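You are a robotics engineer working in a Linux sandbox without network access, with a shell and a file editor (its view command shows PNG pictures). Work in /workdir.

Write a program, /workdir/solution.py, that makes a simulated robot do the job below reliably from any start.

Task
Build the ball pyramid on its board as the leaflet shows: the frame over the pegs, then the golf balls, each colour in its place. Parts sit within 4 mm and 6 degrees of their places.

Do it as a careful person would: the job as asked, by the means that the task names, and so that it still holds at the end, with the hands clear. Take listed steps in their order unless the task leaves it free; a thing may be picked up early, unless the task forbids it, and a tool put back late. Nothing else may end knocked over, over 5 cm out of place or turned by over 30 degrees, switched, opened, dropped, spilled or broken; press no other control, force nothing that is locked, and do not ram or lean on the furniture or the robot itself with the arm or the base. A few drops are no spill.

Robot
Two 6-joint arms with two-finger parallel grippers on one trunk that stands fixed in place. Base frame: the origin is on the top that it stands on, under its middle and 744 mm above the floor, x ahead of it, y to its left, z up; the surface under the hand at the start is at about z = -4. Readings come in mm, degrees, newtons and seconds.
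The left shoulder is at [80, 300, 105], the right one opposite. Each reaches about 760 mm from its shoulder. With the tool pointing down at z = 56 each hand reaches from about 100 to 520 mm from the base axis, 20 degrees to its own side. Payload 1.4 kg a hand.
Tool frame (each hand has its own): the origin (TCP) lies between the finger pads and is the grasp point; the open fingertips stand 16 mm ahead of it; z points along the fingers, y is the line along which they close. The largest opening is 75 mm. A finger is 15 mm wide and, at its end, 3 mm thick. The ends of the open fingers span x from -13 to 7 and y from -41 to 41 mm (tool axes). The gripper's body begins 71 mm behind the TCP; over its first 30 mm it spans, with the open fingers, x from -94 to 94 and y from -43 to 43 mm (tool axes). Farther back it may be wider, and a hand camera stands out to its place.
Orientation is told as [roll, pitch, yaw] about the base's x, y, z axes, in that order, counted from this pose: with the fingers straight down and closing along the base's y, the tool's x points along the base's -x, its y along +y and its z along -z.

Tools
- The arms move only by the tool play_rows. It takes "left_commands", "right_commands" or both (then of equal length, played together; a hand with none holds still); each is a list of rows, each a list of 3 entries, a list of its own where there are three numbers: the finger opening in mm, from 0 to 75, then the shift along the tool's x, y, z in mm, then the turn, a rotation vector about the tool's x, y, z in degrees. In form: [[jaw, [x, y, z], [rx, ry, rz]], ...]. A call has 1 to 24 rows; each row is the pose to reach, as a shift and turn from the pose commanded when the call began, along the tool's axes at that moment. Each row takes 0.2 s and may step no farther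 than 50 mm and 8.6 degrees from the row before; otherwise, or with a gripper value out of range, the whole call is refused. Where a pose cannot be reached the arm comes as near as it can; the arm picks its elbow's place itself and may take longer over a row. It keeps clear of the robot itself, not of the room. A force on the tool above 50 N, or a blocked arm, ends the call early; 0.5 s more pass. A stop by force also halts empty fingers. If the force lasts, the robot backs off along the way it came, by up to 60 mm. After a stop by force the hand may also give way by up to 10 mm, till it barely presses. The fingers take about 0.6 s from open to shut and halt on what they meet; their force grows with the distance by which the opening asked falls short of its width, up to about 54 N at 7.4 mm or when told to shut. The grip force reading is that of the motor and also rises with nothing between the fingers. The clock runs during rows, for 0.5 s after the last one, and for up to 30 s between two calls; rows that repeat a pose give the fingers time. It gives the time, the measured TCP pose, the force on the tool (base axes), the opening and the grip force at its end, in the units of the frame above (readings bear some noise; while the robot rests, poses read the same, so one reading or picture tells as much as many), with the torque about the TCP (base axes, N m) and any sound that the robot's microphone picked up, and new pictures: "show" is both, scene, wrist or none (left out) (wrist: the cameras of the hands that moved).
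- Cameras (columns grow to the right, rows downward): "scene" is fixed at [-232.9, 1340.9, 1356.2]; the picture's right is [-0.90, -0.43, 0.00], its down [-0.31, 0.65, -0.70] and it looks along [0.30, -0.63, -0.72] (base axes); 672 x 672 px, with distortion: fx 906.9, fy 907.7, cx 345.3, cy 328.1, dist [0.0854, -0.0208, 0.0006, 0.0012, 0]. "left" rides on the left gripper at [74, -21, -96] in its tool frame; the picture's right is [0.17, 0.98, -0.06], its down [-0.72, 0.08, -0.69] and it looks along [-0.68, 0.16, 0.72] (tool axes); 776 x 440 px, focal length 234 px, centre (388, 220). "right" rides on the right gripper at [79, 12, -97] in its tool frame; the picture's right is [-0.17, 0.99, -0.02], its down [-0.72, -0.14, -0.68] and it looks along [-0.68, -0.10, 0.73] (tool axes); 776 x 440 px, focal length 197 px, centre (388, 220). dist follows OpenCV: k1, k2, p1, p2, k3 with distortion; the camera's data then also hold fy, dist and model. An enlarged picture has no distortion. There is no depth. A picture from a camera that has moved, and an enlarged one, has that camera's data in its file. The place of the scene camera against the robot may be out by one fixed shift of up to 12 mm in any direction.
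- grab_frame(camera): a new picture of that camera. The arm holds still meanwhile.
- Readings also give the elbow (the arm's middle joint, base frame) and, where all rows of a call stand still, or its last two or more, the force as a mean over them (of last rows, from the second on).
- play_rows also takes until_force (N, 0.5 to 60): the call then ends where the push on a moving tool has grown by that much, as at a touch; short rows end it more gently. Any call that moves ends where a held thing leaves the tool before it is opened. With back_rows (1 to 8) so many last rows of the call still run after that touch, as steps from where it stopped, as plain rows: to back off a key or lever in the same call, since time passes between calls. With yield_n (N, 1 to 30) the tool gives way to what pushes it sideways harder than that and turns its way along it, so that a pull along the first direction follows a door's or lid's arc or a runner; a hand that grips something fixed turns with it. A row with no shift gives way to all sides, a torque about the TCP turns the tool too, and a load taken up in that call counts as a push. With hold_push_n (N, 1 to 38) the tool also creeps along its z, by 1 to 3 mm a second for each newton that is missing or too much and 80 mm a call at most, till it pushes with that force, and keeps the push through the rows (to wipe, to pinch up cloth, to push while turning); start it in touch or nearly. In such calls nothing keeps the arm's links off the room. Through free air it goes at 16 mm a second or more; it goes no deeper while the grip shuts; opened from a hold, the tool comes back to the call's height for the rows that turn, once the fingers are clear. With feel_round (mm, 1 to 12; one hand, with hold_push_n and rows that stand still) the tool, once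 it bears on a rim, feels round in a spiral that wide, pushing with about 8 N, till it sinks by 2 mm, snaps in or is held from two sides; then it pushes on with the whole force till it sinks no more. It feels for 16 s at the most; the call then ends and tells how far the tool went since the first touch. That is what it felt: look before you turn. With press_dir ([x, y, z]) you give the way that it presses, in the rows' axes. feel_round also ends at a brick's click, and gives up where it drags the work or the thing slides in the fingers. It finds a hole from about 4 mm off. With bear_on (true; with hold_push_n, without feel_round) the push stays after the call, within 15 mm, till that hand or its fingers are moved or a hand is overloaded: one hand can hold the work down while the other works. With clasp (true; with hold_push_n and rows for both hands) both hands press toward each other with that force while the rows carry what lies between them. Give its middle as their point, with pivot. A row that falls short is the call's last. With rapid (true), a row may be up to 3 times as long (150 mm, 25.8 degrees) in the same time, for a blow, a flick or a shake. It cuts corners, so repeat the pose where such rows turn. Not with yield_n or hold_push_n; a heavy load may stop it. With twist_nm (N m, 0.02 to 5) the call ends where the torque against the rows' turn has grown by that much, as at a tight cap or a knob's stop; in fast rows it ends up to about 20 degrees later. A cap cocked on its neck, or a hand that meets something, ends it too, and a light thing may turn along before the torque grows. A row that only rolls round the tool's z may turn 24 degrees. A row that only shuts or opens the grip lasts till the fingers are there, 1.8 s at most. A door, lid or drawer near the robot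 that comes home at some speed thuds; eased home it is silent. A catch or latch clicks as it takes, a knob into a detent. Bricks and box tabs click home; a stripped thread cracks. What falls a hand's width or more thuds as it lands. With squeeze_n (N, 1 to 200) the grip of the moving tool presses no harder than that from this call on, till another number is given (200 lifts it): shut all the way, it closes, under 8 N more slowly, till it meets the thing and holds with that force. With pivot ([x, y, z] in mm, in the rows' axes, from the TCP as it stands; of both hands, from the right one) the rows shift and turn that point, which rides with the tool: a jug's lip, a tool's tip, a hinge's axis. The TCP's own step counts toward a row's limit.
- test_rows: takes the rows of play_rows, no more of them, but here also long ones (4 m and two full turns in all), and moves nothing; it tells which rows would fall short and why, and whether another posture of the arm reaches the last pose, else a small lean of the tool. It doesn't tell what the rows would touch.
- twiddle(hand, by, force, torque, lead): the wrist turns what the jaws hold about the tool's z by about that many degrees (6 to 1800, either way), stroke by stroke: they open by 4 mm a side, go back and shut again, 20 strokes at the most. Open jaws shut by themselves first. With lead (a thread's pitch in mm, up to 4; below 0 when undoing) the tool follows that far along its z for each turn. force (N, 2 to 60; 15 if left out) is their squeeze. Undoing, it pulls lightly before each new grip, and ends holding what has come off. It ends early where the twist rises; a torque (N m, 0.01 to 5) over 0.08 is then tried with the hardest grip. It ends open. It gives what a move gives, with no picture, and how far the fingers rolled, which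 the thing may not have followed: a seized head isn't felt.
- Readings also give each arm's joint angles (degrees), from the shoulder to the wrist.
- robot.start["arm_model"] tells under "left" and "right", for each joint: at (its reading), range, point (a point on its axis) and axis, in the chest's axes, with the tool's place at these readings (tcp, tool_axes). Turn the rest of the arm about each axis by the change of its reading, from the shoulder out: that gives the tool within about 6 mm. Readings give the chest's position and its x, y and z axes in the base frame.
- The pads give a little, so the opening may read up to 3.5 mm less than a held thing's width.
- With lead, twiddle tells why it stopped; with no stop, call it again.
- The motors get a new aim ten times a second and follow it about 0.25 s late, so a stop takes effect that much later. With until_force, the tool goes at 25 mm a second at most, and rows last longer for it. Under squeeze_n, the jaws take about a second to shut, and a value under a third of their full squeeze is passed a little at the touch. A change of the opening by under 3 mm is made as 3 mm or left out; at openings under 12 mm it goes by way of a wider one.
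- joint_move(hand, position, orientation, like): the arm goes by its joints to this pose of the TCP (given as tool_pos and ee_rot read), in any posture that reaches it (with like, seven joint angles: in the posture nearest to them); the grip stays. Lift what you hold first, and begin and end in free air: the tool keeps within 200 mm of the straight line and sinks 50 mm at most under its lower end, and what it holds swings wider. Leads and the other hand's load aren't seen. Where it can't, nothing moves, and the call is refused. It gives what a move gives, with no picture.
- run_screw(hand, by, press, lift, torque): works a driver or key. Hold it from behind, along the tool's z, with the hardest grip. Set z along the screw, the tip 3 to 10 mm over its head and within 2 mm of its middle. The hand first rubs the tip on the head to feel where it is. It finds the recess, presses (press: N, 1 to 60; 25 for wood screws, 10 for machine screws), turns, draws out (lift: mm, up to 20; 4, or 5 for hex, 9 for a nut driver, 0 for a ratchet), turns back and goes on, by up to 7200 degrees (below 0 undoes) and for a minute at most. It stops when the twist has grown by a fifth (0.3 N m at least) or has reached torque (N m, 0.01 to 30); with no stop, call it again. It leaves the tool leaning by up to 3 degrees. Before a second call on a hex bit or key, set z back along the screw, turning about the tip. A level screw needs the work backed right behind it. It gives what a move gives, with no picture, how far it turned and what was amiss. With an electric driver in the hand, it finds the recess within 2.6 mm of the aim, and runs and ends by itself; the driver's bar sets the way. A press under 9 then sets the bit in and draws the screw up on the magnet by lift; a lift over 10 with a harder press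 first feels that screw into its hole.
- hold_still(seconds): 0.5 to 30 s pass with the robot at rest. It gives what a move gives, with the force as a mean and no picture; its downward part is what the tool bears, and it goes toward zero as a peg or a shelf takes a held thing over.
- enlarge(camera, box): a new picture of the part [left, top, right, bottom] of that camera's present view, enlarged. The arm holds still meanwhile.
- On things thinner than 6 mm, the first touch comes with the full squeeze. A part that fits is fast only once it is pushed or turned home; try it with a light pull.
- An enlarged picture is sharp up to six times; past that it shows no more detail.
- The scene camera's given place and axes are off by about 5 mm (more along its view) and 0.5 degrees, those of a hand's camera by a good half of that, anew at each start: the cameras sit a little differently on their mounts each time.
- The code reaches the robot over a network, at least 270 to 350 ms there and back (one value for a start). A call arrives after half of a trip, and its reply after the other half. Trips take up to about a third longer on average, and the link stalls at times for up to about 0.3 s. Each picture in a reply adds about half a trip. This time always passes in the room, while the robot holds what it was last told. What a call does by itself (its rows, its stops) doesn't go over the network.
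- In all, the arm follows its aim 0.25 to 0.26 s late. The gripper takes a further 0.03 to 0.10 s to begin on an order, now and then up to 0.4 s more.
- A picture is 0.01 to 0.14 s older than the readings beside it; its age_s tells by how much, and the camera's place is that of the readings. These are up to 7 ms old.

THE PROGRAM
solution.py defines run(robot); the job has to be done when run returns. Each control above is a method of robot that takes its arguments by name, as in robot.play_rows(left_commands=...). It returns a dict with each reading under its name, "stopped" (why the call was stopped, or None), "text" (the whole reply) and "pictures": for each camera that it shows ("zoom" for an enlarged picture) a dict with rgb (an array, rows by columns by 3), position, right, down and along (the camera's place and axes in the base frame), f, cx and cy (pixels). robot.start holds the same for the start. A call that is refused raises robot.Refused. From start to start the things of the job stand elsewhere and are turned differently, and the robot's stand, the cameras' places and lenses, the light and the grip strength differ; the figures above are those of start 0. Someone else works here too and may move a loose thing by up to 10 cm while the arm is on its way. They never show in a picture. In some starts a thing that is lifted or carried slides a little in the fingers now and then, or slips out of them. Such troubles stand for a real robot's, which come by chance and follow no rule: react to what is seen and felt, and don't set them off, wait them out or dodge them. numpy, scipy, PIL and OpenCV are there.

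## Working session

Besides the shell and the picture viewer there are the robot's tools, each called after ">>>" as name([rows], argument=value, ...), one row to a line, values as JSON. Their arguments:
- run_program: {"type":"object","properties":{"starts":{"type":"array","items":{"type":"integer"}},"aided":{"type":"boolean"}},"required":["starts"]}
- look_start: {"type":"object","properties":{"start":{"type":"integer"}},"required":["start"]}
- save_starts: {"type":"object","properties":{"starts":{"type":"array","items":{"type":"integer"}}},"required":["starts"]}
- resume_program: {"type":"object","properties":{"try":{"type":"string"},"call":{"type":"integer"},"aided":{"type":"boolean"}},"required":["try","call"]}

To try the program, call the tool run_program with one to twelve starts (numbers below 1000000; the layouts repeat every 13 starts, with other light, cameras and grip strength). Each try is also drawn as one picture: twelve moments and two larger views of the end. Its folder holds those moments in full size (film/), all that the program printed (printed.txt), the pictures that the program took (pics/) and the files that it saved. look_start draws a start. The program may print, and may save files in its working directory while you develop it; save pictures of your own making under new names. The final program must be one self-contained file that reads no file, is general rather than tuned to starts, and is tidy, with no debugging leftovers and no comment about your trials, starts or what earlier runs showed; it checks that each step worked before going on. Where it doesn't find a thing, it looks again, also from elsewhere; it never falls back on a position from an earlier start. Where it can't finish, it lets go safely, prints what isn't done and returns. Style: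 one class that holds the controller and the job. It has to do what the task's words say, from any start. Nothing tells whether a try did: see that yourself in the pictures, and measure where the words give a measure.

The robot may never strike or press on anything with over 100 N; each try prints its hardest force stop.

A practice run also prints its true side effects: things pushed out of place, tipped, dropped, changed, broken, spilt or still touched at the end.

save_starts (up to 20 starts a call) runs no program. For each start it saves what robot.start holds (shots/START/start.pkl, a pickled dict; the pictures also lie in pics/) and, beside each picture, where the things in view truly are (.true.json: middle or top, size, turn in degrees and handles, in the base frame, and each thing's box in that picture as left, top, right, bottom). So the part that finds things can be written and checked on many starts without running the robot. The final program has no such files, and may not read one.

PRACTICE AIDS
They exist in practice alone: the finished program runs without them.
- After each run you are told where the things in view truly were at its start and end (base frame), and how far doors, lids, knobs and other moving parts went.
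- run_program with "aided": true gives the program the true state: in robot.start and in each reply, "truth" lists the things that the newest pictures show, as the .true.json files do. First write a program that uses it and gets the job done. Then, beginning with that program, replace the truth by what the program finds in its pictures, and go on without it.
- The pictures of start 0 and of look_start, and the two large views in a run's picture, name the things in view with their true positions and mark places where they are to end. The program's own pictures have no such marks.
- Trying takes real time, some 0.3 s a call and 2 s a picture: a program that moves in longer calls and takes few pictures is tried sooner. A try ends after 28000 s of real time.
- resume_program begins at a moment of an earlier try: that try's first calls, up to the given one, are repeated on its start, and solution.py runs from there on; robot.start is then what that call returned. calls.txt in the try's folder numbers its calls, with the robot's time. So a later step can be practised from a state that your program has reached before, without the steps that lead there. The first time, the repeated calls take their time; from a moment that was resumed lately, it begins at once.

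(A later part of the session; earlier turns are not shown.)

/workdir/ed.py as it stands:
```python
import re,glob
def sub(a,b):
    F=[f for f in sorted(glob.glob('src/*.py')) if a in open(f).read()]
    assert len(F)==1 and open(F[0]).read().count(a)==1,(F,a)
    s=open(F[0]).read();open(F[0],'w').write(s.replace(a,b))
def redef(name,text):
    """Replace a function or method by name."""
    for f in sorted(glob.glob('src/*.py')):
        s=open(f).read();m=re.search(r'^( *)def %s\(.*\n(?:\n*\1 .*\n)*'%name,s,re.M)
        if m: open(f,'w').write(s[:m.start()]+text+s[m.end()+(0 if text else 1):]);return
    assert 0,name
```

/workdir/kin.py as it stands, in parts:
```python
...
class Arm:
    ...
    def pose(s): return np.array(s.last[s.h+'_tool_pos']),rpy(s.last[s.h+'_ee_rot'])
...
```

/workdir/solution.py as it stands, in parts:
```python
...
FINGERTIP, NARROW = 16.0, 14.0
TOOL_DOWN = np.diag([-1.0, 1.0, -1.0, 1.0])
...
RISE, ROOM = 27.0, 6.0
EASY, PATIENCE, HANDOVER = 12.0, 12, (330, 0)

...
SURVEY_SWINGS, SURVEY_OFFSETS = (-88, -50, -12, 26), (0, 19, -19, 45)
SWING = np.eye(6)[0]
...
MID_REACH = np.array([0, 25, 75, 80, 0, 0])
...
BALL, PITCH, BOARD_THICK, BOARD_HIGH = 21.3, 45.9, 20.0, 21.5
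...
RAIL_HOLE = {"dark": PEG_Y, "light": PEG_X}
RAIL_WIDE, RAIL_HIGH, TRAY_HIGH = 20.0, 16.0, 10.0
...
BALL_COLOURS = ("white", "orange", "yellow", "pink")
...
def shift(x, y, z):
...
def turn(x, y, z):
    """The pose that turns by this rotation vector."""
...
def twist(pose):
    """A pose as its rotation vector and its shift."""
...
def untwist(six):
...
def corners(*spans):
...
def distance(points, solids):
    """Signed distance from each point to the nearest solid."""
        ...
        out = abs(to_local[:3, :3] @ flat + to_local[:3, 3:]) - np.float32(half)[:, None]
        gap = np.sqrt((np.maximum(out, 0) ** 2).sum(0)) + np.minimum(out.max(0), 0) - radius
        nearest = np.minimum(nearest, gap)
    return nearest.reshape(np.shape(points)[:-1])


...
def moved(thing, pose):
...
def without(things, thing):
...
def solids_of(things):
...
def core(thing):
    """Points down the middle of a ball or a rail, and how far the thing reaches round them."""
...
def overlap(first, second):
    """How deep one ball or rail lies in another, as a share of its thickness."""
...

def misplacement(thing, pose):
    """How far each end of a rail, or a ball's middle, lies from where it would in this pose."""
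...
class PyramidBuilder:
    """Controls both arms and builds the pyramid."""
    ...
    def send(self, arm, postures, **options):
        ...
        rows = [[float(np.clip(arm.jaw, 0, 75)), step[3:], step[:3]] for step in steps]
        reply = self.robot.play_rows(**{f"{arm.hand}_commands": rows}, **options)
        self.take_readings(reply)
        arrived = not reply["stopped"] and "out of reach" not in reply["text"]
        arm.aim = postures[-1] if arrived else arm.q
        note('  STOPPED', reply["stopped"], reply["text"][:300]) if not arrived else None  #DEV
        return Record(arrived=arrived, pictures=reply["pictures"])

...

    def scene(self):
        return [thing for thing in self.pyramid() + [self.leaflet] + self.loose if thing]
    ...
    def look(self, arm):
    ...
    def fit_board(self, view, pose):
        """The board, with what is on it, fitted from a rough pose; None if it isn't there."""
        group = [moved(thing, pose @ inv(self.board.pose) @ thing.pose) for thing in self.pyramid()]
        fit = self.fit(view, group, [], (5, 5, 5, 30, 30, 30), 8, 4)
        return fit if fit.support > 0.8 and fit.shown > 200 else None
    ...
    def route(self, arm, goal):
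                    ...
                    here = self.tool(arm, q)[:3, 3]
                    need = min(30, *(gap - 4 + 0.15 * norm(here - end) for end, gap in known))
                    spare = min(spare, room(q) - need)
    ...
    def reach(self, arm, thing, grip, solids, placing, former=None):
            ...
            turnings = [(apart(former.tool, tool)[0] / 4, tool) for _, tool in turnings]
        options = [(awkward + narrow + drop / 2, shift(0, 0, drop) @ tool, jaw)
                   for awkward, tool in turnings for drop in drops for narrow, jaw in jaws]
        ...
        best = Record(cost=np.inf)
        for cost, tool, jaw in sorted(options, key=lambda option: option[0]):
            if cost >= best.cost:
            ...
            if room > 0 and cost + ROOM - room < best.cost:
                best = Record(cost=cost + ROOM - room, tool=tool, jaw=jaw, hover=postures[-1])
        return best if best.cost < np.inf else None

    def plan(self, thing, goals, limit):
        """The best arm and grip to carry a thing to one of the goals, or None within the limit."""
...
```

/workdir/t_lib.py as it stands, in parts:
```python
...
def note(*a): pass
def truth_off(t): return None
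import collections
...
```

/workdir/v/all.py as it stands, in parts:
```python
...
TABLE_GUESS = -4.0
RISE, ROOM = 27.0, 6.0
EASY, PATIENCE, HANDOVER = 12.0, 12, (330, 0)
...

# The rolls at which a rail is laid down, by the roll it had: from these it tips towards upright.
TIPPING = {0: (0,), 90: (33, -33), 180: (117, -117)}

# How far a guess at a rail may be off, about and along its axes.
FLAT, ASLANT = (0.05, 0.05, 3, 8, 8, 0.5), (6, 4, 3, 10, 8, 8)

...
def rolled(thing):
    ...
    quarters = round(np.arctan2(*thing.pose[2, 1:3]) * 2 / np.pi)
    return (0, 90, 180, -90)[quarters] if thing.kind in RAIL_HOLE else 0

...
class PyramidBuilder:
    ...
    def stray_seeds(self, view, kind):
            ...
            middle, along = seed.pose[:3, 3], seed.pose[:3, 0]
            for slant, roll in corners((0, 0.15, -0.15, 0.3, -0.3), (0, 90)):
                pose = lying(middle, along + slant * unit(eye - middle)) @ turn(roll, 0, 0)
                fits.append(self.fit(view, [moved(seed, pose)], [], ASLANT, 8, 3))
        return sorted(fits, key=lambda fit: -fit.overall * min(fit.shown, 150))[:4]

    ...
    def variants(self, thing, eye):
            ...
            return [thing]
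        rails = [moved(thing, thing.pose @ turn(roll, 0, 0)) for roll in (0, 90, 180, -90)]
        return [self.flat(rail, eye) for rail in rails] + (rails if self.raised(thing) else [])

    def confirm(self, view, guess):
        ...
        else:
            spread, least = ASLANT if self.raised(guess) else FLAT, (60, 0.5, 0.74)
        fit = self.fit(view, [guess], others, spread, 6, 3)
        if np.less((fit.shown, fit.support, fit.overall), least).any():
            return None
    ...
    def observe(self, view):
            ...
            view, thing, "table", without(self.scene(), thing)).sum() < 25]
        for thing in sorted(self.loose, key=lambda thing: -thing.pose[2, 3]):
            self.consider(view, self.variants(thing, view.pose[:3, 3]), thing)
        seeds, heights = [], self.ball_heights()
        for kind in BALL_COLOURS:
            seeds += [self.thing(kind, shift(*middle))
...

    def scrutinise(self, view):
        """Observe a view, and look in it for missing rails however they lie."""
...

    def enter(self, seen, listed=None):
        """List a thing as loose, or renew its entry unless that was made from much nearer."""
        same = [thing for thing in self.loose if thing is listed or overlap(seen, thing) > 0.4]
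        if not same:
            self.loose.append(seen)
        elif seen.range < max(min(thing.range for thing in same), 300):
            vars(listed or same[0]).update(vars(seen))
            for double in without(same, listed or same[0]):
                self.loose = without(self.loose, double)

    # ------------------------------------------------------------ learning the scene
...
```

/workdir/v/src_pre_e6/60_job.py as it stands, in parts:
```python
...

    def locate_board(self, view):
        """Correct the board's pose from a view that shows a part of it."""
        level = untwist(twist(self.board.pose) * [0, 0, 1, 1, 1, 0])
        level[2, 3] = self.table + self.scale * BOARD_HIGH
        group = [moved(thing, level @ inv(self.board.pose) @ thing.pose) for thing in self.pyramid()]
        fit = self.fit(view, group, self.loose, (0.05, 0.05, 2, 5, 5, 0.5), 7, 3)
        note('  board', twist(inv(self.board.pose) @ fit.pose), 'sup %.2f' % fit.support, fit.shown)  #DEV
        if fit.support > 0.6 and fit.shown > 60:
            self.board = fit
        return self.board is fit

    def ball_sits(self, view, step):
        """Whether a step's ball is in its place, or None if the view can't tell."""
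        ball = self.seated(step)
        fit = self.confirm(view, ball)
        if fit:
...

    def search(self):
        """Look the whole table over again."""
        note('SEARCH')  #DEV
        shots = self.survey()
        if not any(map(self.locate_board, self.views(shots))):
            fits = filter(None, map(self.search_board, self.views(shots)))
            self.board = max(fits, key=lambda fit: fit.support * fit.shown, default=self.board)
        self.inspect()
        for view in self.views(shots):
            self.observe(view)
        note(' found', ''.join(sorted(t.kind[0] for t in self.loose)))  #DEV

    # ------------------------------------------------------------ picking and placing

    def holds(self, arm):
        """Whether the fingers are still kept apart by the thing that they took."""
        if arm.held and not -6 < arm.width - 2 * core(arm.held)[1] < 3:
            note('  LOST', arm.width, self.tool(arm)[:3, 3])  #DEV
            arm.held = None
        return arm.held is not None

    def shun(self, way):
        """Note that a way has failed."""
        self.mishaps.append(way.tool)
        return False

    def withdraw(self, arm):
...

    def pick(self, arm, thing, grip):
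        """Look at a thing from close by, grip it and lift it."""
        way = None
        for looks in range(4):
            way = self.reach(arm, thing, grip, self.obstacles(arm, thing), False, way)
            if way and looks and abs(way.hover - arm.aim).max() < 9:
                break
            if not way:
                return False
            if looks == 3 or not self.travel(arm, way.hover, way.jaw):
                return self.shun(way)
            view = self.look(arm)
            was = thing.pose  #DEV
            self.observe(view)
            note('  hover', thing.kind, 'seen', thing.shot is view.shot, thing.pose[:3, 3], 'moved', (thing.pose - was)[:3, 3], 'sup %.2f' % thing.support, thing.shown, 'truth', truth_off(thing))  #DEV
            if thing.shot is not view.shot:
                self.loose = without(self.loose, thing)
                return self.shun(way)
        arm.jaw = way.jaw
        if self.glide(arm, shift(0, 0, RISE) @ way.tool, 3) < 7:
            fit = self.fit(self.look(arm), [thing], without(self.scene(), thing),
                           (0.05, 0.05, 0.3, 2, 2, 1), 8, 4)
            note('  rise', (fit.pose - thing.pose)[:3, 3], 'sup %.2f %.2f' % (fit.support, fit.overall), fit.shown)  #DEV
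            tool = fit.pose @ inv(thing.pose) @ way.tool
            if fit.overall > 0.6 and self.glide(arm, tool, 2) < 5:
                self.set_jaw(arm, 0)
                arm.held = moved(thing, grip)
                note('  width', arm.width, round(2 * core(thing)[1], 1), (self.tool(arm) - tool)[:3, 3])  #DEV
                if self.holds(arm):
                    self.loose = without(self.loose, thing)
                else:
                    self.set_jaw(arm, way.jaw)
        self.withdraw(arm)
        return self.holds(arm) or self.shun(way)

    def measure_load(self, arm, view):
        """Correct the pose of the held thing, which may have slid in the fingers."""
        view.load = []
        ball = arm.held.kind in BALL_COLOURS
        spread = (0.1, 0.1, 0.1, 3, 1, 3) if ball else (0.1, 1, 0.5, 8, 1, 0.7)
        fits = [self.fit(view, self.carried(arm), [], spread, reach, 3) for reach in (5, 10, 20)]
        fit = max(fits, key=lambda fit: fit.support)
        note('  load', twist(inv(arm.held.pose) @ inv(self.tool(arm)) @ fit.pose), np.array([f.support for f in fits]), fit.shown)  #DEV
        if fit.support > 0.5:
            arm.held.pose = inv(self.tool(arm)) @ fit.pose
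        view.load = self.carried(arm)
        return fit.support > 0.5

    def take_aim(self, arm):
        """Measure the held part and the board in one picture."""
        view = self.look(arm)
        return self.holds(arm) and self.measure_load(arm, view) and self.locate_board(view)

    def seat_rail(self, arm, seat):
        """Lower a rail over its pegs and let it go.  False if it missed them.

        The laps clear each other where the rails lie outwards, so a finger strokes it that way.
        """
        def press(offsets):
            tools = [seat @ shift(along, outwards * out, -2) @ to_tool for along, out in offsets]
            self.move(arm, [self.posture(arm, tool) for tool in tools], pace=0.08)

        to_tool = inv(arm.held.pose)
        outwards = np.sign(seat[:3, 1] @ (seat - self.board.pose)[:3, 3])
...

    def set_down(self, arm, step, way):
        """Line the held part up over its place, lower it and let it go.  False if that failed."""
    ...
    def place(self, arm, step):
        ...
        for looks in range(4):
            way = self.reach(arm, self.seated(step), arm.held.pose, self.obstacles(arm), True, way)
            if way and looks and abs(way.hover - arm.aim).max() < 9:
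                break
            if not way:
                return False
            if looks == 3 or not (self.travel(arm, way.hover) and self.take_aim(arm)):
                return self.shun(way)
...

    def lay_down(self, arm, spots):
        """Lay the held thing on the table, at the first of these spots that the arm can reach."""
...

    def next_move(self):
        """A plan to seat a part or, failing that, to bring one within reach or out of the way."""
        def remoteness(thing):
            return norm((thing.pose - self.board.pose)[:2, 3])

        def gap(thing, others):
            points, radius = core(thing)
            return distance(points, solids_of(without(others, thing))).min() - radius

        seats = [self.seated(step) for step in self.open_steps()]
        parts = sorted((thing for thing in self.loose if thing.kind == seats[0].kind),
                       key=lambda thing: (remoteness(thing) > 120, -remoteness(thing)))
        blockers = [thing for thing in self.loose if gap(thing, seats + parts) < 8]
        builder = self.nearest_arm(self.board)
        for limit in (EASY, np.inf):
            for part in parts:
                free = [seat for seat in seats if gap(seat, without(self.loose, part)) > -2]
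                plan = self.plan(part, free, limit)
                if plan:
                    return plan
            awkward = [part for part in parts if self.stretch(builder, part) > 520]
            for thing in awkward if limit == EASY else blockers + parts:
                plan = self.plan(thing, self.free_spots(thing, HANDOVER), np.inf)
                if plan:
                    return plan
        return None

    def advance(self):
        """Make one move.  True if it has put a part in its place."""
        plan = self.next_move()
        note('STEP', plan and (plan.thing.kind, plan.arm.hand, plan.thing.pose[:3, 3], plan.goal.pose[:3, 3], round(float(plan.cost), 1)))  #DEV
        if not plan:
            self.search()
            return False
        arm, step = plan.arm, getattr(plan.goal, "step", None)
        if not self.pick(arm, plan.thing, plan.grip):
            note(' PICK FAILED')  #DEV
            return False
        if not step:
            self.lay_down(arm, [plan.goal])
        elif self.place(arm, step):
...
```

```bash
cd /workdir && cat > v/e7.py <<'EOF'
from ed import *
redef('enter','''    def enter(self, seen, listed=None):
        """List a thing as loose, or renew its entry unless that was made from much nearer."""
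        same = [thing for thing in self.loose if thing is listed or overlap(seen, thing) > 0.4]
        if not same:
            self.loose.append(seen)
        elif seen.range < max(min(thing.range for thing in same), 300):
            entry, *doubles = sorted(same, key=lambda thing: thing is not listed)
            vars(entry).update(vars(seen))
            self.loose = functools.reduce(without, doubles, self.loose)
''')
sub('''def misplacement(thing, pose):''','''def gap(thing, others):
    """The room between a ball or a rail and other things."""
    points, radius = core(thing)
    return distance(points, solids_of(without(others, thing))).min() - radius


def misplacement(thing, pose):''')
sub('''    def plan(self, thing, goals, limit):''','''    def way(self, arm, thing, grip, former=None):
        """A way to take a thing or to leave the held one; failing that, one that may graze."""
        solids, placing = self.obstacles(arm, thing), arm.held is not None
        return (self.reach(arm, thing, grip, solids, placing, former)
                or self.reach(arm, thing, grip, thinned(solids, 2), placing, former))

    def plan(self, thing, goals, limit):''')
sub('''        options = [(awkward + narrow + drop / 2, shift(0, 0, drop) @ tool, jaw)''','''        options = [(awkward + narrow + drop / 2, shift(0, 0, drop) @ tool, drop, jaw)''')
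sub('for cost, tool, jaw in sorted(options','for cost, tool, drop, jaw in sorted(options')
sub('''                best = Record(cost=cost + ROOM - room, tool=tool, jaw=jaw, hover=postures[-1])''','''                best = Record(cost=cost + ROOM - room, tool=tool, drop=drop, jaw=jaw,
                              hover=postures[-1])''')
sub('need = min(30, *(gap - 4 + 0.15 * norm(here - end) for end, gap in known))','need = min(30, *(had - 4 + 0.15 * norm(here - end) for end, had in known))')
sub('''        gap = np.sqrt((np.maximum(out, 0) ** 2).sum(0)) + np.minimum(out.max(0), 0) - radius
        nearest = np.minimum(nearest, gap)''','''        to_box = np.sqrt((np.maximum(out, 0) ** 2).sum(0)) + np.minimum(out.max(0), 0)
        nearest = np.minimum(nearest, to_box - radius)''')
sub('arm.width - 2 * core(arm.held)[1] < 3','arm.width - extent(arm.held, 1) < 3')
sub('''        reply = self.robot.play_rows(**{f"{arm.hand}_commands": rows}, **options)
''','''        try:
            reply = self.robot.play_rows(**{f"{arm.hand}_commands": rows}, **options)
        except self.robot.Refused:
            note('  REFUSED', traceback.format_exc()[-200:])  #DEV
            return Record(arrived=False, pictures={})
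''')
redef('locate_board','''    def locate_board(self, view):
        """Correct the board's pose from a view that shows a part of it, or where it has gone."""
        def refit(rough):
            level = untwist(twist(rough.pose) * [0, 0, 1, 1, 1, 0])
            level[2, 3] = self.table + self.scale * BOARD_HIGH
            fit = self.fit(view, self.pyramid_at(level), self.loose, (0.05, 0.05, 2, 5, 5, 0.5), 7, 3)
            note('  board', twist(inv(self.board.pose) @ fit.pose), 'sup %.2f' % fit.support, fit.shown)  #DEV
            return fit if fit.support > 0.6 and fit.shown > 60 else None

        fit = refit(self.board)
        found = not fit and self.search_board(view)
        fit = refit(found) if found else fit
        self.board = fit or self.board
        return fit is not None
''')
sub('''        group = [moved(thing, pose @ inv(self.board.pose) @ thing.pose) for thing in self.pyramid()]
        fit = self.fit(view, group, [], (5''','''        fit = self.fit(view, self.pyramid_at(pose), [], (5''')
sub('''    def scene(self):''','''    def pyramid_at(self, pose):
        return [moved(thing, pose @ inv(self.board.pose) @ thing.pose) for thing in self.pyramid()]

    def scene(self):''')
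redef('search','''    def search(self):
        """Look the whole table over again."""
        note('SEARCH')  #DEV
        shots = self.survey()
        if any(map(self.locate_board, self.views(shots))):
            self.inspect()
        for view in self.views(shots):
            self.observe(view)
        for view in self.views(shots):
            self.seek_strays(view)
        note(' found', ''.join(sorted(t.kind[0] for t in self.loose)))  #DEV

    def look_round(self, arm, kind):
        """Look from where a hand is, then from round that place while a part is missing."""
        def views():
            yield self.look(arm)
            place = shift(*self.tool(arm)[:2, 3], self.table)
            yield from self.tour(arm, self.viewpoints(arm, place, 3))

        for view in views():
            self.observe(view)
            self.seek_strays(view)
            note(' round', [(t.pose[:3, 3].round(), rolled(t), round(t.overall, 2), truth_off(t)) for t in self.loose if t.kind == kind and t.shot is view.shot], truth_tilt(kind), dict(self.missing()))  #DEV
            if kind not in self.missing():
                break
''')
redef('scrutinise','''    def seek_strays(self, view):
        """Look in a view for missing rails, however they lie."""
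        for kind in sorted(self.missing().keys() & RAIL_HOLE.keys()):
            self.consider(view, [variant for seed in self.stray_seeds(view, kind)
                                 for variant in self.variants(seed, view.pose[:3, 3])])
''')
redef('pick','''    def pick(self, arm, thing, grip):
        """Look at a thing from close by, grip it and lift it."""
        way = None
        for looks in range(4):
            way = self.way(arm, thing, grip, way)
            if not way:
                return False
            if looks and abs(way.hover - arm.aim).max() < 9:
                break
            if looks == 3 or not self.travel(arm, way.hover, way.jaw):
                return self.shun(way)
            view = self.look(arm)
            was = thing.pose  #DEV
            self.observe(view)
            note('  hover', thing.kind, 'seen', thing.shot is view.shot, thing.pose[:3, 3], rolled(thing), 'moved', (thing.pose - was)[:3, 3], 'sup %.2f' % thing.support, thing.shown, 'truth', truth_off(thing))  #DEV
            if thing.shot is not view.shot:
                self.loose = without(self.loose, thing)
                return self.shun(way)
        arm.jaw = way.jaw
        if self.glide(arm, shift(0, 0, RISE) @ way.tool, 3) < 12:
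            fit = self.fit(self.look(arm), [thing], without(self.scene(), thing),
                           (0.05, 0.05, 0.3, 2, 2, 1), 8, 4)
            note('  rise', (fit.pose - thing.pose)[:3, 3], 'sup %.2f %.2f' % (fit.support, fit.overall), fit.shown)  #DEV
            tool = fit.pose @ inv(thing.pose) @ way.tool
            if fit.overall > 0.6 and self.glide(arm, tool, 3) < 6:
                self.set_jaw(arm, 0)
                arm.held = moved(thing, grip)
                note('  width', arm.width, round(extent(arm.held, 1), 1), (self.tool(arm) - tool)[:3, 3])  #DEV
                if self.holds(arm):
                    self.loose = without(self.loose, thing)
                else:
                    self.set_jaw(arm, way.jaw)
        self.withdraw(arm)
        return self.holds(arm) or self.shun(way)
''')
redef('measure_load','''    def measure_load(self, arm, view):
        """Correct the pose of the held thing, which may have slid or swung in the fingers.

        False if it is gone, or is a rail that can't be made out.
        """
        def best(changes, spread, reaches):
            pads = self.tool(arm) @ shift(0, 0, FINGERTIP / 2)
            guesses = [moved(load, pads @ turn(0, swing, 0) @ inv(pads) @ load.pose
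                             @ shift(slide, 0, 0)) for swing, slide in changes]
            return max((self.fit(view, [guess], [], spread, reach, 3)
                        for guess in guesses for reach in reaches), key=lambda fit: fit.support)

        view.load = []
        if not self.holds(arm):
            return False
        load, ball = self.carried(arm)[0], arm.held.kind in BALL_COLOURS
        spread = (0.1, 0.1, 0.1, 3, 1, 3) if ball else (0.1, 1, 0.5, 8, 1, 0.7)
        fit = best([(0, 0)], spread, (5, 10, 20))
        plain = fit.support  #DEV
        if not ball and fit.support < 0.75:
            swung = best(corners(range(-45, 46, 5), range(-20, 21, 10)), spread, (10,))
            fit = swung if swung.support > fit.support + 0.08 else fit
        note('  load', twist(inv(arm.held.pose) @ inv(self.tool(arm)) @ fit.pose), '%.2f %.2f' % (plain, fit.support), fit.shown, truth_off(fit))  #DEV
        if fit.support > 0.6:
            arm.held.pose = inv(self.tool(arm)) @ fit.pose
        view.load = self.carried(arm)
        return ball or fit.support > 0.6
''')
sub('return self.holds(arm) and self.measure_load(arm, view) and','return self.measure_load(arm, view) and')
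redef('set_down','''    def seat_ball(self, arm, seat, jaw):
        """Lower a ball into its place and let it go.  False if it didn't get there."""
        there = self.glide(arm, seat @ inv(arm.held.pose), 2.5) < 9 and self.holds(arm)
        if there:
            self.release(arm, jaw)
        return there

    def set_down(self, arm, step, way):
        """Line the held part up over its place, lower it and let it go.  False if that failed."""
        on_board = inv(self.board.pose) @ way.tool @ arm.held.pose
        above = shift(0, 0, RISE - (RAIL_HIGH / 2 if step.kind == "light" else 0))
        for allowed in (2, 2, 2.5, 3, 3, 4):
            tool = above @ self.board.pose @ on_board @ inv(arm.held.pose)
            if self.glide(arm, tool, 1.3) > 15 or not self.take_aim(arm):
                break
            seat = self.board.pose @ on_board
            off = misplacement(self.carried(arm)[0], seat)
            note('  off', *off)  #DEV
            if max(*norm(off[:, :2], axis=1), np.ptp(off[:, 2]) / 3) < allowed:
                if (self.seat_ball(arm, seat, way.jaw) if step.kind in BALL_COLOURS
                        else self.seat_rail(arm, shift(0, 0, -way.drop) @ seat)):
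                    return True
                if not self.holds(arm):
                    break
        return False
''')
sub('''            way = self.reach(arm, self.seated(step), arm.held.pose, self.obstacles(arm), True, way)
            if way and looks and abs(way.hover - arm.aim).max() < 9:
                break
            if not way:
                return False
''','''            way = self.way(arm, self.seated(step), arm.held.pose, way)
            if not way:
                return False
            if looks and abs(way.hover - arm.aim).max() < 9:
                break
''')
redef('lay_down','''    def lay_down(self, arm, spot):
        """Lay the held thing on the table if the spot is in reach and proves to be free."""
        way = self.holds(arm) and self.way(arm, spot, arm.held.pose)
        if not way or not self.travel(arm, way.hover):
            return
        view = self.look(arm)
        if self.measure_load(arm, view):
            way = self.way(arm, spot, arm.held.pose, way) or way
        self.observe(view)
        note('  lay', spot.pose[:3, 3], round(gap(spot, self.scene())), way.hover, way.drop)  #DEV
        if gap(spot, self.scene()) < 15 or not (self.holds(arm) and self.travel(arm, way.hover)):
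            return
        if all(self.glide(arm, shift(0, 0, up) @ way.tool, 3) < np.inf
               for up in (RISE, -way.drop - 2)):
            self.release(arm, way.jaw)
            self.glide(arm, self.tool(arm) @ shift(0, 0, -15), np.inf)
        self.withdraw(arm)

    def let_go(self, arm):
        """Lay down what a hand holds, somewhere ahead of it."""
        if self.holds(arm):
            ahead = self.tool(arm, MID_REACH + SWING * arm.q)[:2, 3]
            for spot in self.free_spots(moved(arm.held, TOOL_DOWN @ arm.held.pose), ahead, 20):
                self.lay_down(arm, spot)
''')
s=open('src/60_job.py').read()
i=s.index('    def next_move(self):')
s=s[:i]+'''    def next_move(self):
        """A plan to seat a part; else to turn one over, bring it within reach or clear its way."""
        def precedence(part):
            remoteness = norm((part.pose - self.board.pose)[:2, 3])
            on_top = part.kind in RAIL_HOLE and self.raised(part)
            return on_top * part.pose[2, 3], remoteness < 120, remoteness

        def aside(thing):
            spots = self.free_spots(thing, HANDOVER, 10 if rolled(thing) else 5)
            return self.plan(thing, spots, np.inf)

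        seats = [self.seated(step) for step in self.open_steps()]
        parts = sorted((thing for thing in self.loose if thing.kind == seats[0].kind),
                       key=precedence, reverse=True)
        blockers = [thing for thing in self.loose if gap(thing, seats + parts) < 8]
        awkward = [part for part in parts if self.stretch(self.nearest_arm(self.board), part) > 520]
        for limit, movable in ((EASY, awkward), (np.inf, blockers + parts)):
            for part in parts:
                free = [seat for seat in seats if gap(seat, without(self.loose, part)) > -2]
                plan = aside(part) if rolled(part) else self.plan(part, free, limit)
                if plan:
                    return plan
            for plan in filter(None, map(aside, movable)):
                return plan
        return None

    def advance(self):
        """Make one move and check it.  False if the table has to be searched."""
        plan = self.next_move()
        note('STEP', plan and (plan.thing.kind, plan.arm.hand, plan.thing.pose[:3, 3], rolled(plan.thing), plan.goal.pose[:3, 3], round(float(plan.cost), 1)))  #DEV
        if not plan:
            return False
        arm, kind = plan.arm, plan.thing.kind
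        step = self.pick(arm, plan.thing, plan.grip) and getattr(plan.goal, "step", None)
        note(' PICK FAILED') if step is False else None  #DEV
        if step and self.place(arm, step):
            stage_done = all(other.done for other in self.steps if other.kind == kind)
            return self.inspect() if stage_done and kind in ("dark", "light", "pink") else True
        note(' PLACE FAILED') if step else None  #DEV
        if not step:
            self.lay_down(arm, plan.goal)
        self.let_go(arm)
        self.look_round(arm, kind)
        return not step or self.inspect()

    def build(self):
        """Work until the pyramid stands, or until it no longer grows."""
        if not any(self.learn_scene() for _ in SURVEY_OFFSETS):
            return
        most, setbacks = 0, 0
        while setbacks < PATIENCE and self.open_steps():
            if not self.advance():
                self.search()
            if any(map(self.holds, self.arms.values())):
                break
            count = sum(step.done for step in self.steps)
            most, setbacks = (count, 0) if count > most else (most, setbacks + 1)

    def finish(self):
        """Put down what is held, draw the hands back and say what is left to do."""
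        for arm in self.arms.values():
            self.let_go(arm)
            self.park(arm)
        left = [step.kind + (" rail" if step.kind in RAIL_HOLE else " ball")
                for step in self.steps if not step.done]
        print("Not in place: " + ", ".join(left) if left else "The pyramid is built.")


def run(robot):
    builder = PyramidBuilder(robot)
    try:
        builder.build()
    finally:
        builder.finish()
'''
open('src/60_job.py','w').write(s)
sub('EASY, PATIENCE, HANDOVER = 12.0, 12,','EASY, PATIENCE, HANDOVER = 12.0, 16,')
EOF
./py v/e7.py && cat >> dev.py <<'EOF'
def truth_tilt(kind):
    return [(x['centre'], x['tilt']) for x in LOG.last.get('truth') or [] if kind in x['name'] and 'rail' in x['name']]
EOF
sed -i 's/^def truth_off(t): return None/def truth_off(t): return None\ndef truth_tilt(t): return None/' t_lib.py
cat > build.sh <<'EOF'
#!/bin/sh
# build.sh [extra files appended, e.g. dev.py x3.py]; with none: the final program, #DEV lines stripped
if [ $# -gt 0 ]; then cat src/*.py "$@" > solution.py; else cat src/*.py | grep -v '#DEV$' > solution.py; fi
EOF
cat > v/t5.py <<'EOF'
from t_lib import *
b,V=load_cal('runs/013_start44')
for n in V.calls[:20]: b.map_table(V[n])
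for s in b.steps[:2]: s.done=True
b.locate_board(V[92])
ims=[]
for n in (104,106,108,120,129,131,133,138,159,161,165,188,192,235,240,265):
    v=V[n];b.loose=[];t=time.time();b.observe(v);t1=time.time()-t
    A=[t for t in b.loose if t.kind=='light'];k=len(A)
    if n>170: b.steps[2].done=True
    b.seek_strays(v);t2=time.time()-t-t1;b.seek_strays(v);b.observe(v)
    A=[t for t in b.loose if t.kind=='light']
    print(n,'%.1f %.1f'%(t1,t2),k,[(t.pose[:3,3].round(),int(np.degrees(np.arccos(t.pose[2,2]))),'%.2f %.2f'%(t.overall,t.support),t.shown) for t in A],[(t['centre'],t['tilt']) for t in V.truth(n,'light') if t['tilt']])
    ims.append(draw(b,v,A,text=str(n)))
sheet(ims[:6],2)
EOF
./py v/t5.py | sed 's/array//g'
```

```text
104 0.5 3.2 0 [] [([274.0, 87.0, 18.0], 102)]
106 0.6 3.5 1 [(([302., 110.,   5.]), 0, '0.90 0.89', 148)] [([274.0, 87.0, 18.0], 102)]
108 0.6 3.1 0 [] [([274.0, 87.0, 18.0], 102)]
120 0.7 3.4 0 [(([275.,  86.,  21.]), 105, '0.91 0.81', 237), (([302., 109.,   5.]), 0, '0.82 0.70', 169)] [([274.0, 87.0, 18.0], 102)]
129 0.6 3.3 0 [] [([274.0, 87.0, 18.0], 102)]
131 0.6 3.3 1 [(([302., 110.,   5.]), 0, '0.82 0.81', 168)] [([274.0, 87.0, 18.0], 102)]
133 0.6 3.4 0 [(([274.,  85.,  19.]), 92, '0.96 0.87', 211), (([302., 110.,   5.]), 0, '0.88 0.80', 130)] [([274.0, 87.0, 18.0], 102)]
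138 0.6 3.3 1 [(([303., 112.,   5.]), 0, '0.90 0.89', 151), (([274.,  87.,   7.]), 89, '0.93 0.78', 184)] [([274.0, 87.0, 18.0], 102)]
159 0.4 3.3 1 [(([301., 110.,   5.]), 0, '0.92 0.89', 165), (([277.,  88.,  17.]), 112, '0.86 0.77', 213)] [([274.0, 87.0, 18.0], 102)]
161 0.4 2.3 0 [] [([275.0, 87.0, 18.0], 102)]
165 0.6 3.1 1 [(([300., 110.,   5.]), 0, '1.00 1.00', 163)] [([283.0, 51.0, 4.0], 180)]
188 0.7 0.0 1 [(([277.,  54.,   5.]), 0, '0.96 0.90', 119)] [([283.0, 51.0, 4.0], 180)]
192 0.5 3.5 0 [(([283.,  51.,   5.]), 179, '0.88 0.85', 210)] [([283.0, 51.0, 4.0], 180)]
235 0.7 3.3 0 [(([284.,  52.,   7.]), 175, '0.97 0.90', 163)] [([283.0, 51.0, 4.0], 180)]
240 0.5 0.0 1 [(([284.,  51.,   5.]), 179, '0.93 0.76', 226)] [([283.0, 51.0, 4.0], 180)]
265 0.2 0.0 1 [(([276.,  53.,   5.]), 0, '0.78 0.52', 205)] [([283.0, 51.0, 4.0], 180)]
```

```bash
cd /workdir && cat > v/t6.py <<'EOF'
from t_lib import *
b,V=load_cal('runs/013_start44')
for n in V.calls[:20]: b.map_table(V[n])
for s in b.steps[:2]: s.done=True
b.locate_board(V[92])
ims=[]
for n in (106,108,131,165,188,265):
    v=V[n];b.loose=[];b.observe(v)
    t=[t for t in V.truth(n,'light') if t['tilt']][0]
    best=None
    for sl in (0,7,-7):
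      for r in (t['tilt'],-t['tilt']):
        g=b.thing('light',shift(*t['centre'])@turn(0,0,t['yaw'])@turn(0,sl,0)@turn(r,0,0));f=b.fit(v,[g],[],ASLANT,6,3)
        if not best or f.overall>best.overall:best=f
    f=best;P=face(f,v.pose[:3,3])
    print(n,'true fit %.2f %.2f'%(f.overall,f.support),f.shown,f.pose[:3,3],'doubt',f.doubt[3,3].round(1),'shades %.2f'%b.shades(v,f,'light',[]).mean(),np.percentile(sample(v.hsv,project(v,P)),[10,50,90],axis=0).T.ravel())
    S=b.stray_seeds(v,'light');print('   ',[(s.pose[:3,3].round(),'%.2f'%s.overall,s.shown) for s in S])
    im=draw(b,v,S,text=str(n));m=coloured(v,'light')*np.clip(2.6-5*v.hsv[...,1],0,1)
    ims+=[im[:300,130:650],np.uint8(np.dstack([m*255]*3))[:300,130:650]]
sheet(ims,4)
EOF
./py v/t6.py | sed 's/array//g'
```

```text
106 true fit 0.88 0.78 137 [274.9   86.92  22.73] doubt 0.4 shades 1.00 [ 0.    0.   77.85  0.    0.    0.21  0.    0.    2.04]
    [(([310., 516.,  15.]), '0.80', 246), (([310., 515.,  15.]), '0.80', 231), (([311., 544.,   0.]), '0.78', 241), (([307., 545.,  -0.]), '0.77', 225)]
108 true fit 0.90 0.68 219 [275.06  87.09  19.8 ] doubt 0.2 shades 1.00 [62.27 65.87 69.33  0.24  0.25  0.27  1.72  1.82  1.88]
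    [(([294.,  72., -14.]), '0.77', 203), (([284.,  84., -15.]), '0.77', 203), (([288.,  80., -17.]), '0.77', 211), (([288.,  80., -16.]), '0.76', 211)]
131 true fit 1.00 1.00 175 [274.17  85.76  18.99] doubt 0.2 shades 1.00 [66.25 77.11 85.25  0.18  0.21  0.24  1.96  2.1   2.15]
    [(([349., 539.,   0.]), '0.85', 232), (([311., 548.,  -2.]), '0.84', 233), (([314., 543.,   0.]), '0.83', 232), (([320., 476.,  33.]), '0.81', 242)]
165 true fit 0.92 0.81 178 [284.09  50.22   3.1 ] doubt 0.0 shades 1.00 [64.4  70.96 73.55  0.2   0.23  0.26  1.83  1.91  1.94]
    [(([277.,  53.,   4.]), '0.91', 154), (([277.,  54.,   3.]), '0.89', 156), (([278.,  53.,   3.]), '0.89', 157), (([279.,  53.,   3.]), '0.88', 159)]
188 true fit 0.95 0.83 177 [282.74  50.94   7.84] doubt 0.1 shades 1.00 [61.36 62.52 64.12  0.17  0.2   0.22  1.91  1.92  1.92]
    [(([200., 506.,  -1.]), '0.81', 150), (([197., 497.,   3.]), '0.82', 143), (([205., 514.,  -4.]), '0.78', 152), (([310., 509.,  17.]), '0.78', 241)]
265 true fit 0.96 0.93 207 [280.98  50.99   5.75] doubt 0.3 shades 1.00 [51.22 53.74 72.97  0.19  0.3   0.35  1.17  1.47  1.72]
    [(([342., 181.,  43.]), '0.58', 152), (([341., 148.,  44.]), '0.56', 183), (([353., 193.,  39.]), '0.55', 156), (([375., 173.,  34.]), '0.53', 209)]
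```

View /workdir/v/a.png

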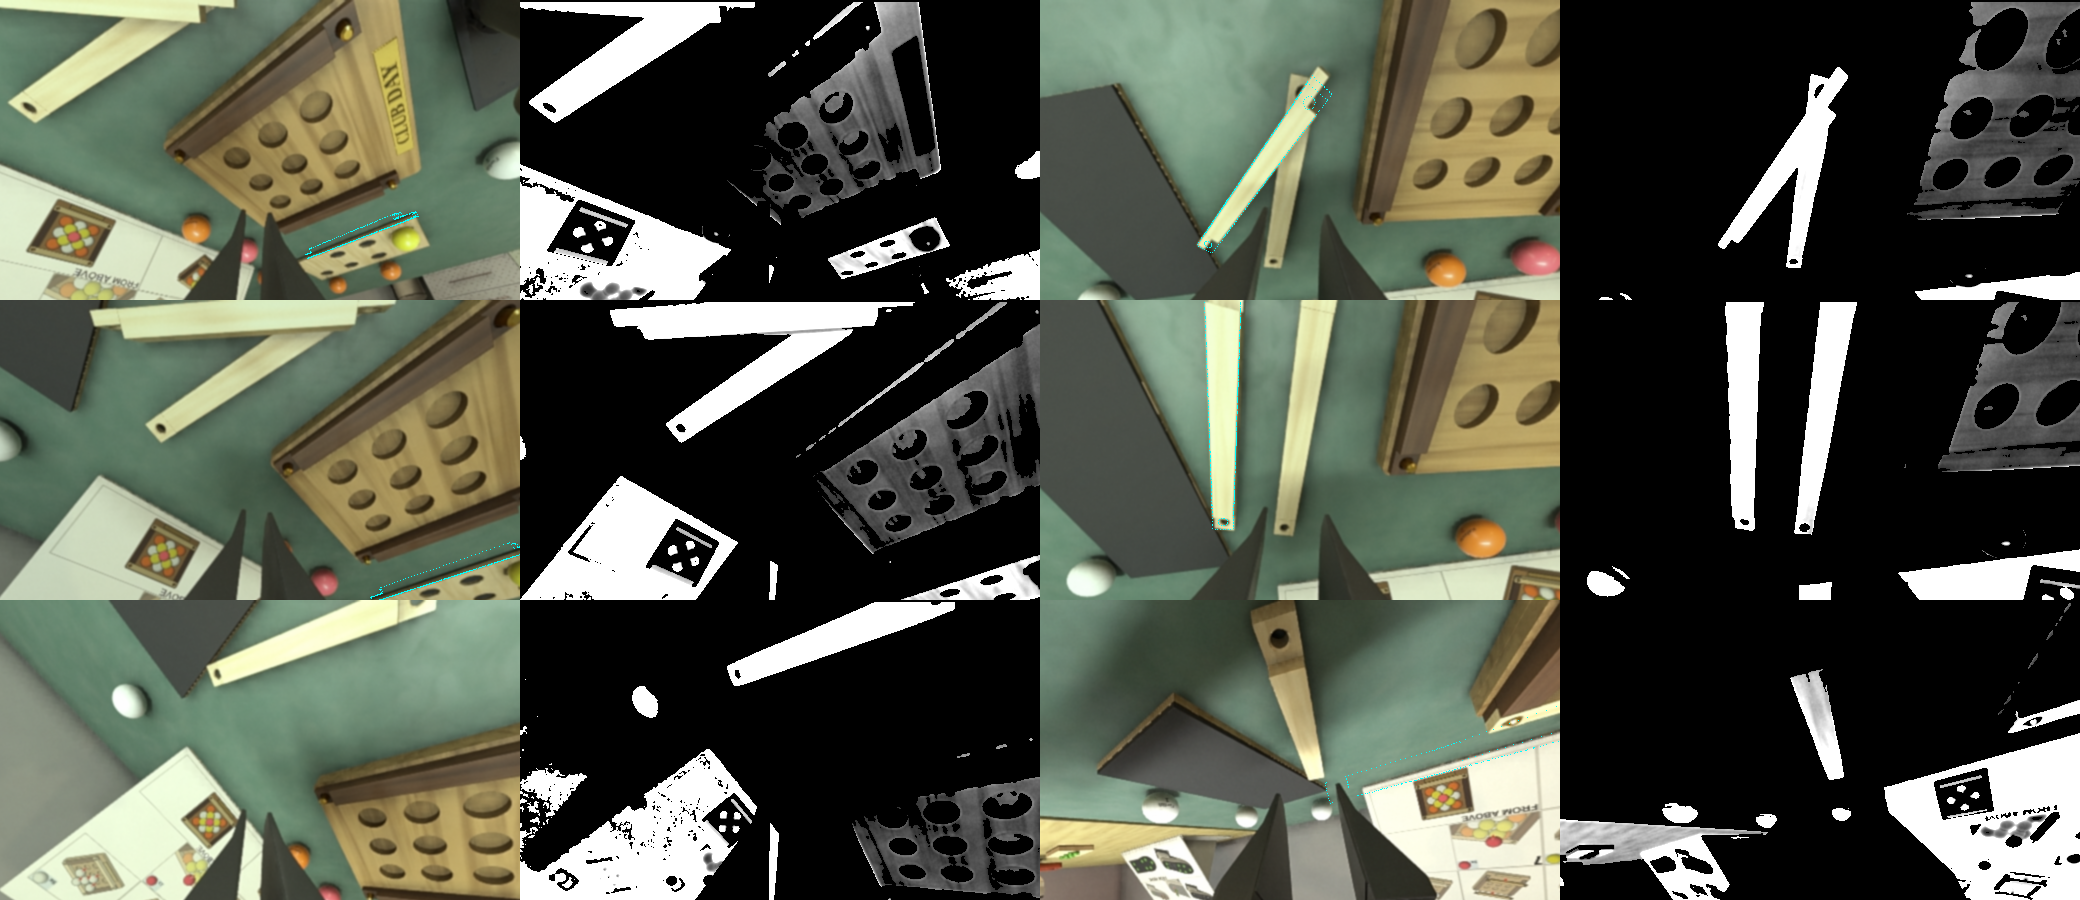

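```bash
cd /workdir && cat > v/e8.py <<'EOF'
from ed import *
sub('''            for slant, roll in corners((0, 0.15, -0.15, 0.3, -0.3), (0, 90)):
                pose = lying(middle, along + slant * unit(eye - middle)) @ turn(roll, 0, 0)
                fits.append(self.fit(view, [moved(seed, pose)], [], ASLANT, 8, 3))
''','''            for slant, roll in corners((0, 0.15, -0.15, 0.3, -0.3), ROLLS):
                pose = lying(middle, along + slant * unit(eye - middle)) @ turn(roll, 0, 0)
                if norm(eye - middle) < 440 and core(moved(seed, pose))[0][:, 2].min() > self.table:
                    fits.append(self.fit(view, [moved(seed, pose)], [], ASLANT, 10, 3))
''')
sub('''        rails = [moved(thing, thing.pose @ turn(roll, 0, 0)) for roll in (0, 90, 180, -90)]
        return [self.flat(rail, eye) for rail in rails] + (rails if self.raised(thing) else [])''','''        rails = [moved(thing, thing.pose @ shift(along, 0, 0) @ turn(roll, 0, 0))
                 for along, roll in corners((0, 7, -7), ROLLS)]
        return (rails if self.raised(thing) else []) + [self.flat(rail, eye) for rail in rails]''')
sub('return (0, 90, 180, -90)[quarters]','return ROLLS[quarters]')
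sub('''# The rolls at which''','''ROLLS = (0, 90, 180, -90)
# The rolls at which''')
sub('''        for thing in sorted(self.loose, key=lambda thing: -thing.pose[2, 3]):
            self.consider(view, self.variants(thing, view.pose[:3, 3]), thing)
''','''        for thing in sorted(self.loose, key=lambda thing: -thing.pose[2, 3]):
            if apart(view.pose, thing.pose)[1] < max(thing.range, NEAR):
                self.consider(view, self.variants(thing, view.pose[:3, 3]), thing)
''')
sub('for thing in same), 300)','for thing in same), NEAR)')
sub('RISE, ROOM = 27.0, 6.0','RISE, ROOM, NEAR = 27.0, 6.0, 300.0')
EOF
./py v/e8.py; ./py v/t5.py | sed 's/array//g'
```

```text
104 0.6 5.5 0 [] [([274.0, 87.0, 18.0], 102)]
106 0.7 6.1 1 [(([302., 110.,   5.]), 0, '0.91 0.89', 148)] [([274.0, 87.0, 18.0], 102)]
108 0.7 6.8 0 [(([274.,  87.,  21.]), 97, '0.90 0.74', 230), (([302., 110.,   5.]), 0, '0.91 0.85', 121)] [([274.0, 87.0, 18.0], 102)]
120 0.7 6.4 0 [(([275.,  83.,  26.]), 105, '0.88 0.71', 241), (([302., 109.,   5.]), 0, '0.82 0.70', 169)] [([274.0, 87.0, 18.0], 102)]
129 0.7 4.8 0 [] [([274.0, 87.0, 18.0], 102)]
131 0.7 5.5 1 [(([302., 110.,   5.]), 0, '0.82 0.81', 168), (([319., 478.,  32.]), 26, '0.82 0.57', 262)] [([274.0, 87.0, 18.0], 102)]
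133 0.7 6.5 0 [(([274.,  85.,  19.]), 92, '0.97 0.87', 210), (([302., 110.,   5.]), 0, '0.88 0.80', 130)] [([274.0, 87.0, 18.0], 102)]
138 0.6 5.7 1 [(([303., 112.,   5.]), 0, '0.91 0.90', 148), (([274.,  88.,  17.]), 88, '0.91 0.90', 204)] [([274.0, 87.0, 18.0], 102)]
159 0.4 6.9 1 [(([301., 110.,   5.]), 0, '0.95 0.94', 151), (([274.,  88.,  19.]), 101, '0.87 0.86', 218)] [([274.0, 87.0, 18.0], 102)]
161 0.4 5.1 0 [(([275.,  88.,  19.]), 101, '0.86 0.76', 205)] [([275.0, 87.0, 18.0], 102)]
165 0.7 5.8 1 [(([300., 110.,   5.]), 0, '1.00 1.00', 163)] [([283.0, 51.0, 4.0], 180)]
188 0.6 0.0 1 [(([277.,  54.,   5.]), 0, '0.96 0.90', 119)] [([283.0, 51.0, 4.0], 180)]
192 0.6 6.1 0 [(([283.,  51.,   5.]), 179, '0.88 0.85', 210)] [([283.0, 51.0, 4.0], 180)]
235 0.7 6.5 0 [(([285.,  52.,   7.]), 175, '0.98 0.93', 160)] [([283.0, 51.0, 4.0], 180)]
240 0.6 0.0 1 [(([282.,  52.,   5.]), 0, '0.87 0.68', 203)] [([283.0, 51.0, 4.0], 180)]
265 0.2 0.0 1 [(([281.,  51.,   6.]), 179, '0.97 0.93', 207)] [([283.0, 51.0, 4.0], 180)]
```

```bash
cd /workdir && ./py - <<'EOF'
from ed import *
sub('''        else:
            spread, least = ASLANT if self.raised(guess) else FLAT, (60, 0.5, 0.74)
''','''        elif self.raised(guess):
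            spread, least = ASLANT, (90, 0.62, 0.78)
        else:
            spread, least = (0.05, 0.05, 3, 8, 8, 0.5), (60, 0.5, 0.74)
''')
sub('''# How far a guess at a rail may be off, about and along its axes.
FLAT, ASLANT = (0.05, 0.05, 3, 8, 8, 0.5), (6, 4, 3, 10, 8, 8)''','''# How far a guess at a rail that lies on other things may be off, about and along its axes.
ASLANT = (6, 4, 3, 10, 8, 8)''')
EOF
cat > x5.py <<'EOF'
class Dropper(PyramidBuilder):
    drops, kinds, rate = 3, ('dark', 'light'), 1 / 30
    def send(self, arm, postures, **o):
        if arm.held and arm.held.kind in self.kinds and arm.jaw == 0 and len(postures) > 4 and self.drops and not rolled(moved(arm.held, TOOL_DOWN @ arm.held.pose)) and self.dice.random() < len(postures) * self.rate:
            self.drops -= 1; k = self.dice.integers(2, len(postures) - 1)
            super().send(arm, postures[:k]); arm.jaw = arm.width + 6
            super().send(arm, postures[k:k + 2]); arm.jaw = 0
            super().send(arm, [arm.aim] * 3); arm.aim = arm.q
            note(' DROPPED', arm.held.kind, self.tool(arm)[:3, 3], arm.width)
            return Record(arrived=False, pictures={})
        return super().send(arm, postures, **o)
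def main(robot):
    b = Dropper(robot); b.dice = np.random.default_rng(int(robot.start['pictures']['left']['rgb'].sum()))
    b.steps = b.steps[:4]
    b.build()
    b.finish()
    import resource; note('END', resource.getrusage(0).ru_maxrss // 1000, 'MB', round(time.process_time()), 'cpu')
EOF
./build.sh dev.py x5.py; python -c "import ast;ast.parse(open('solution.py').read())"
```

```text
(no output)
```

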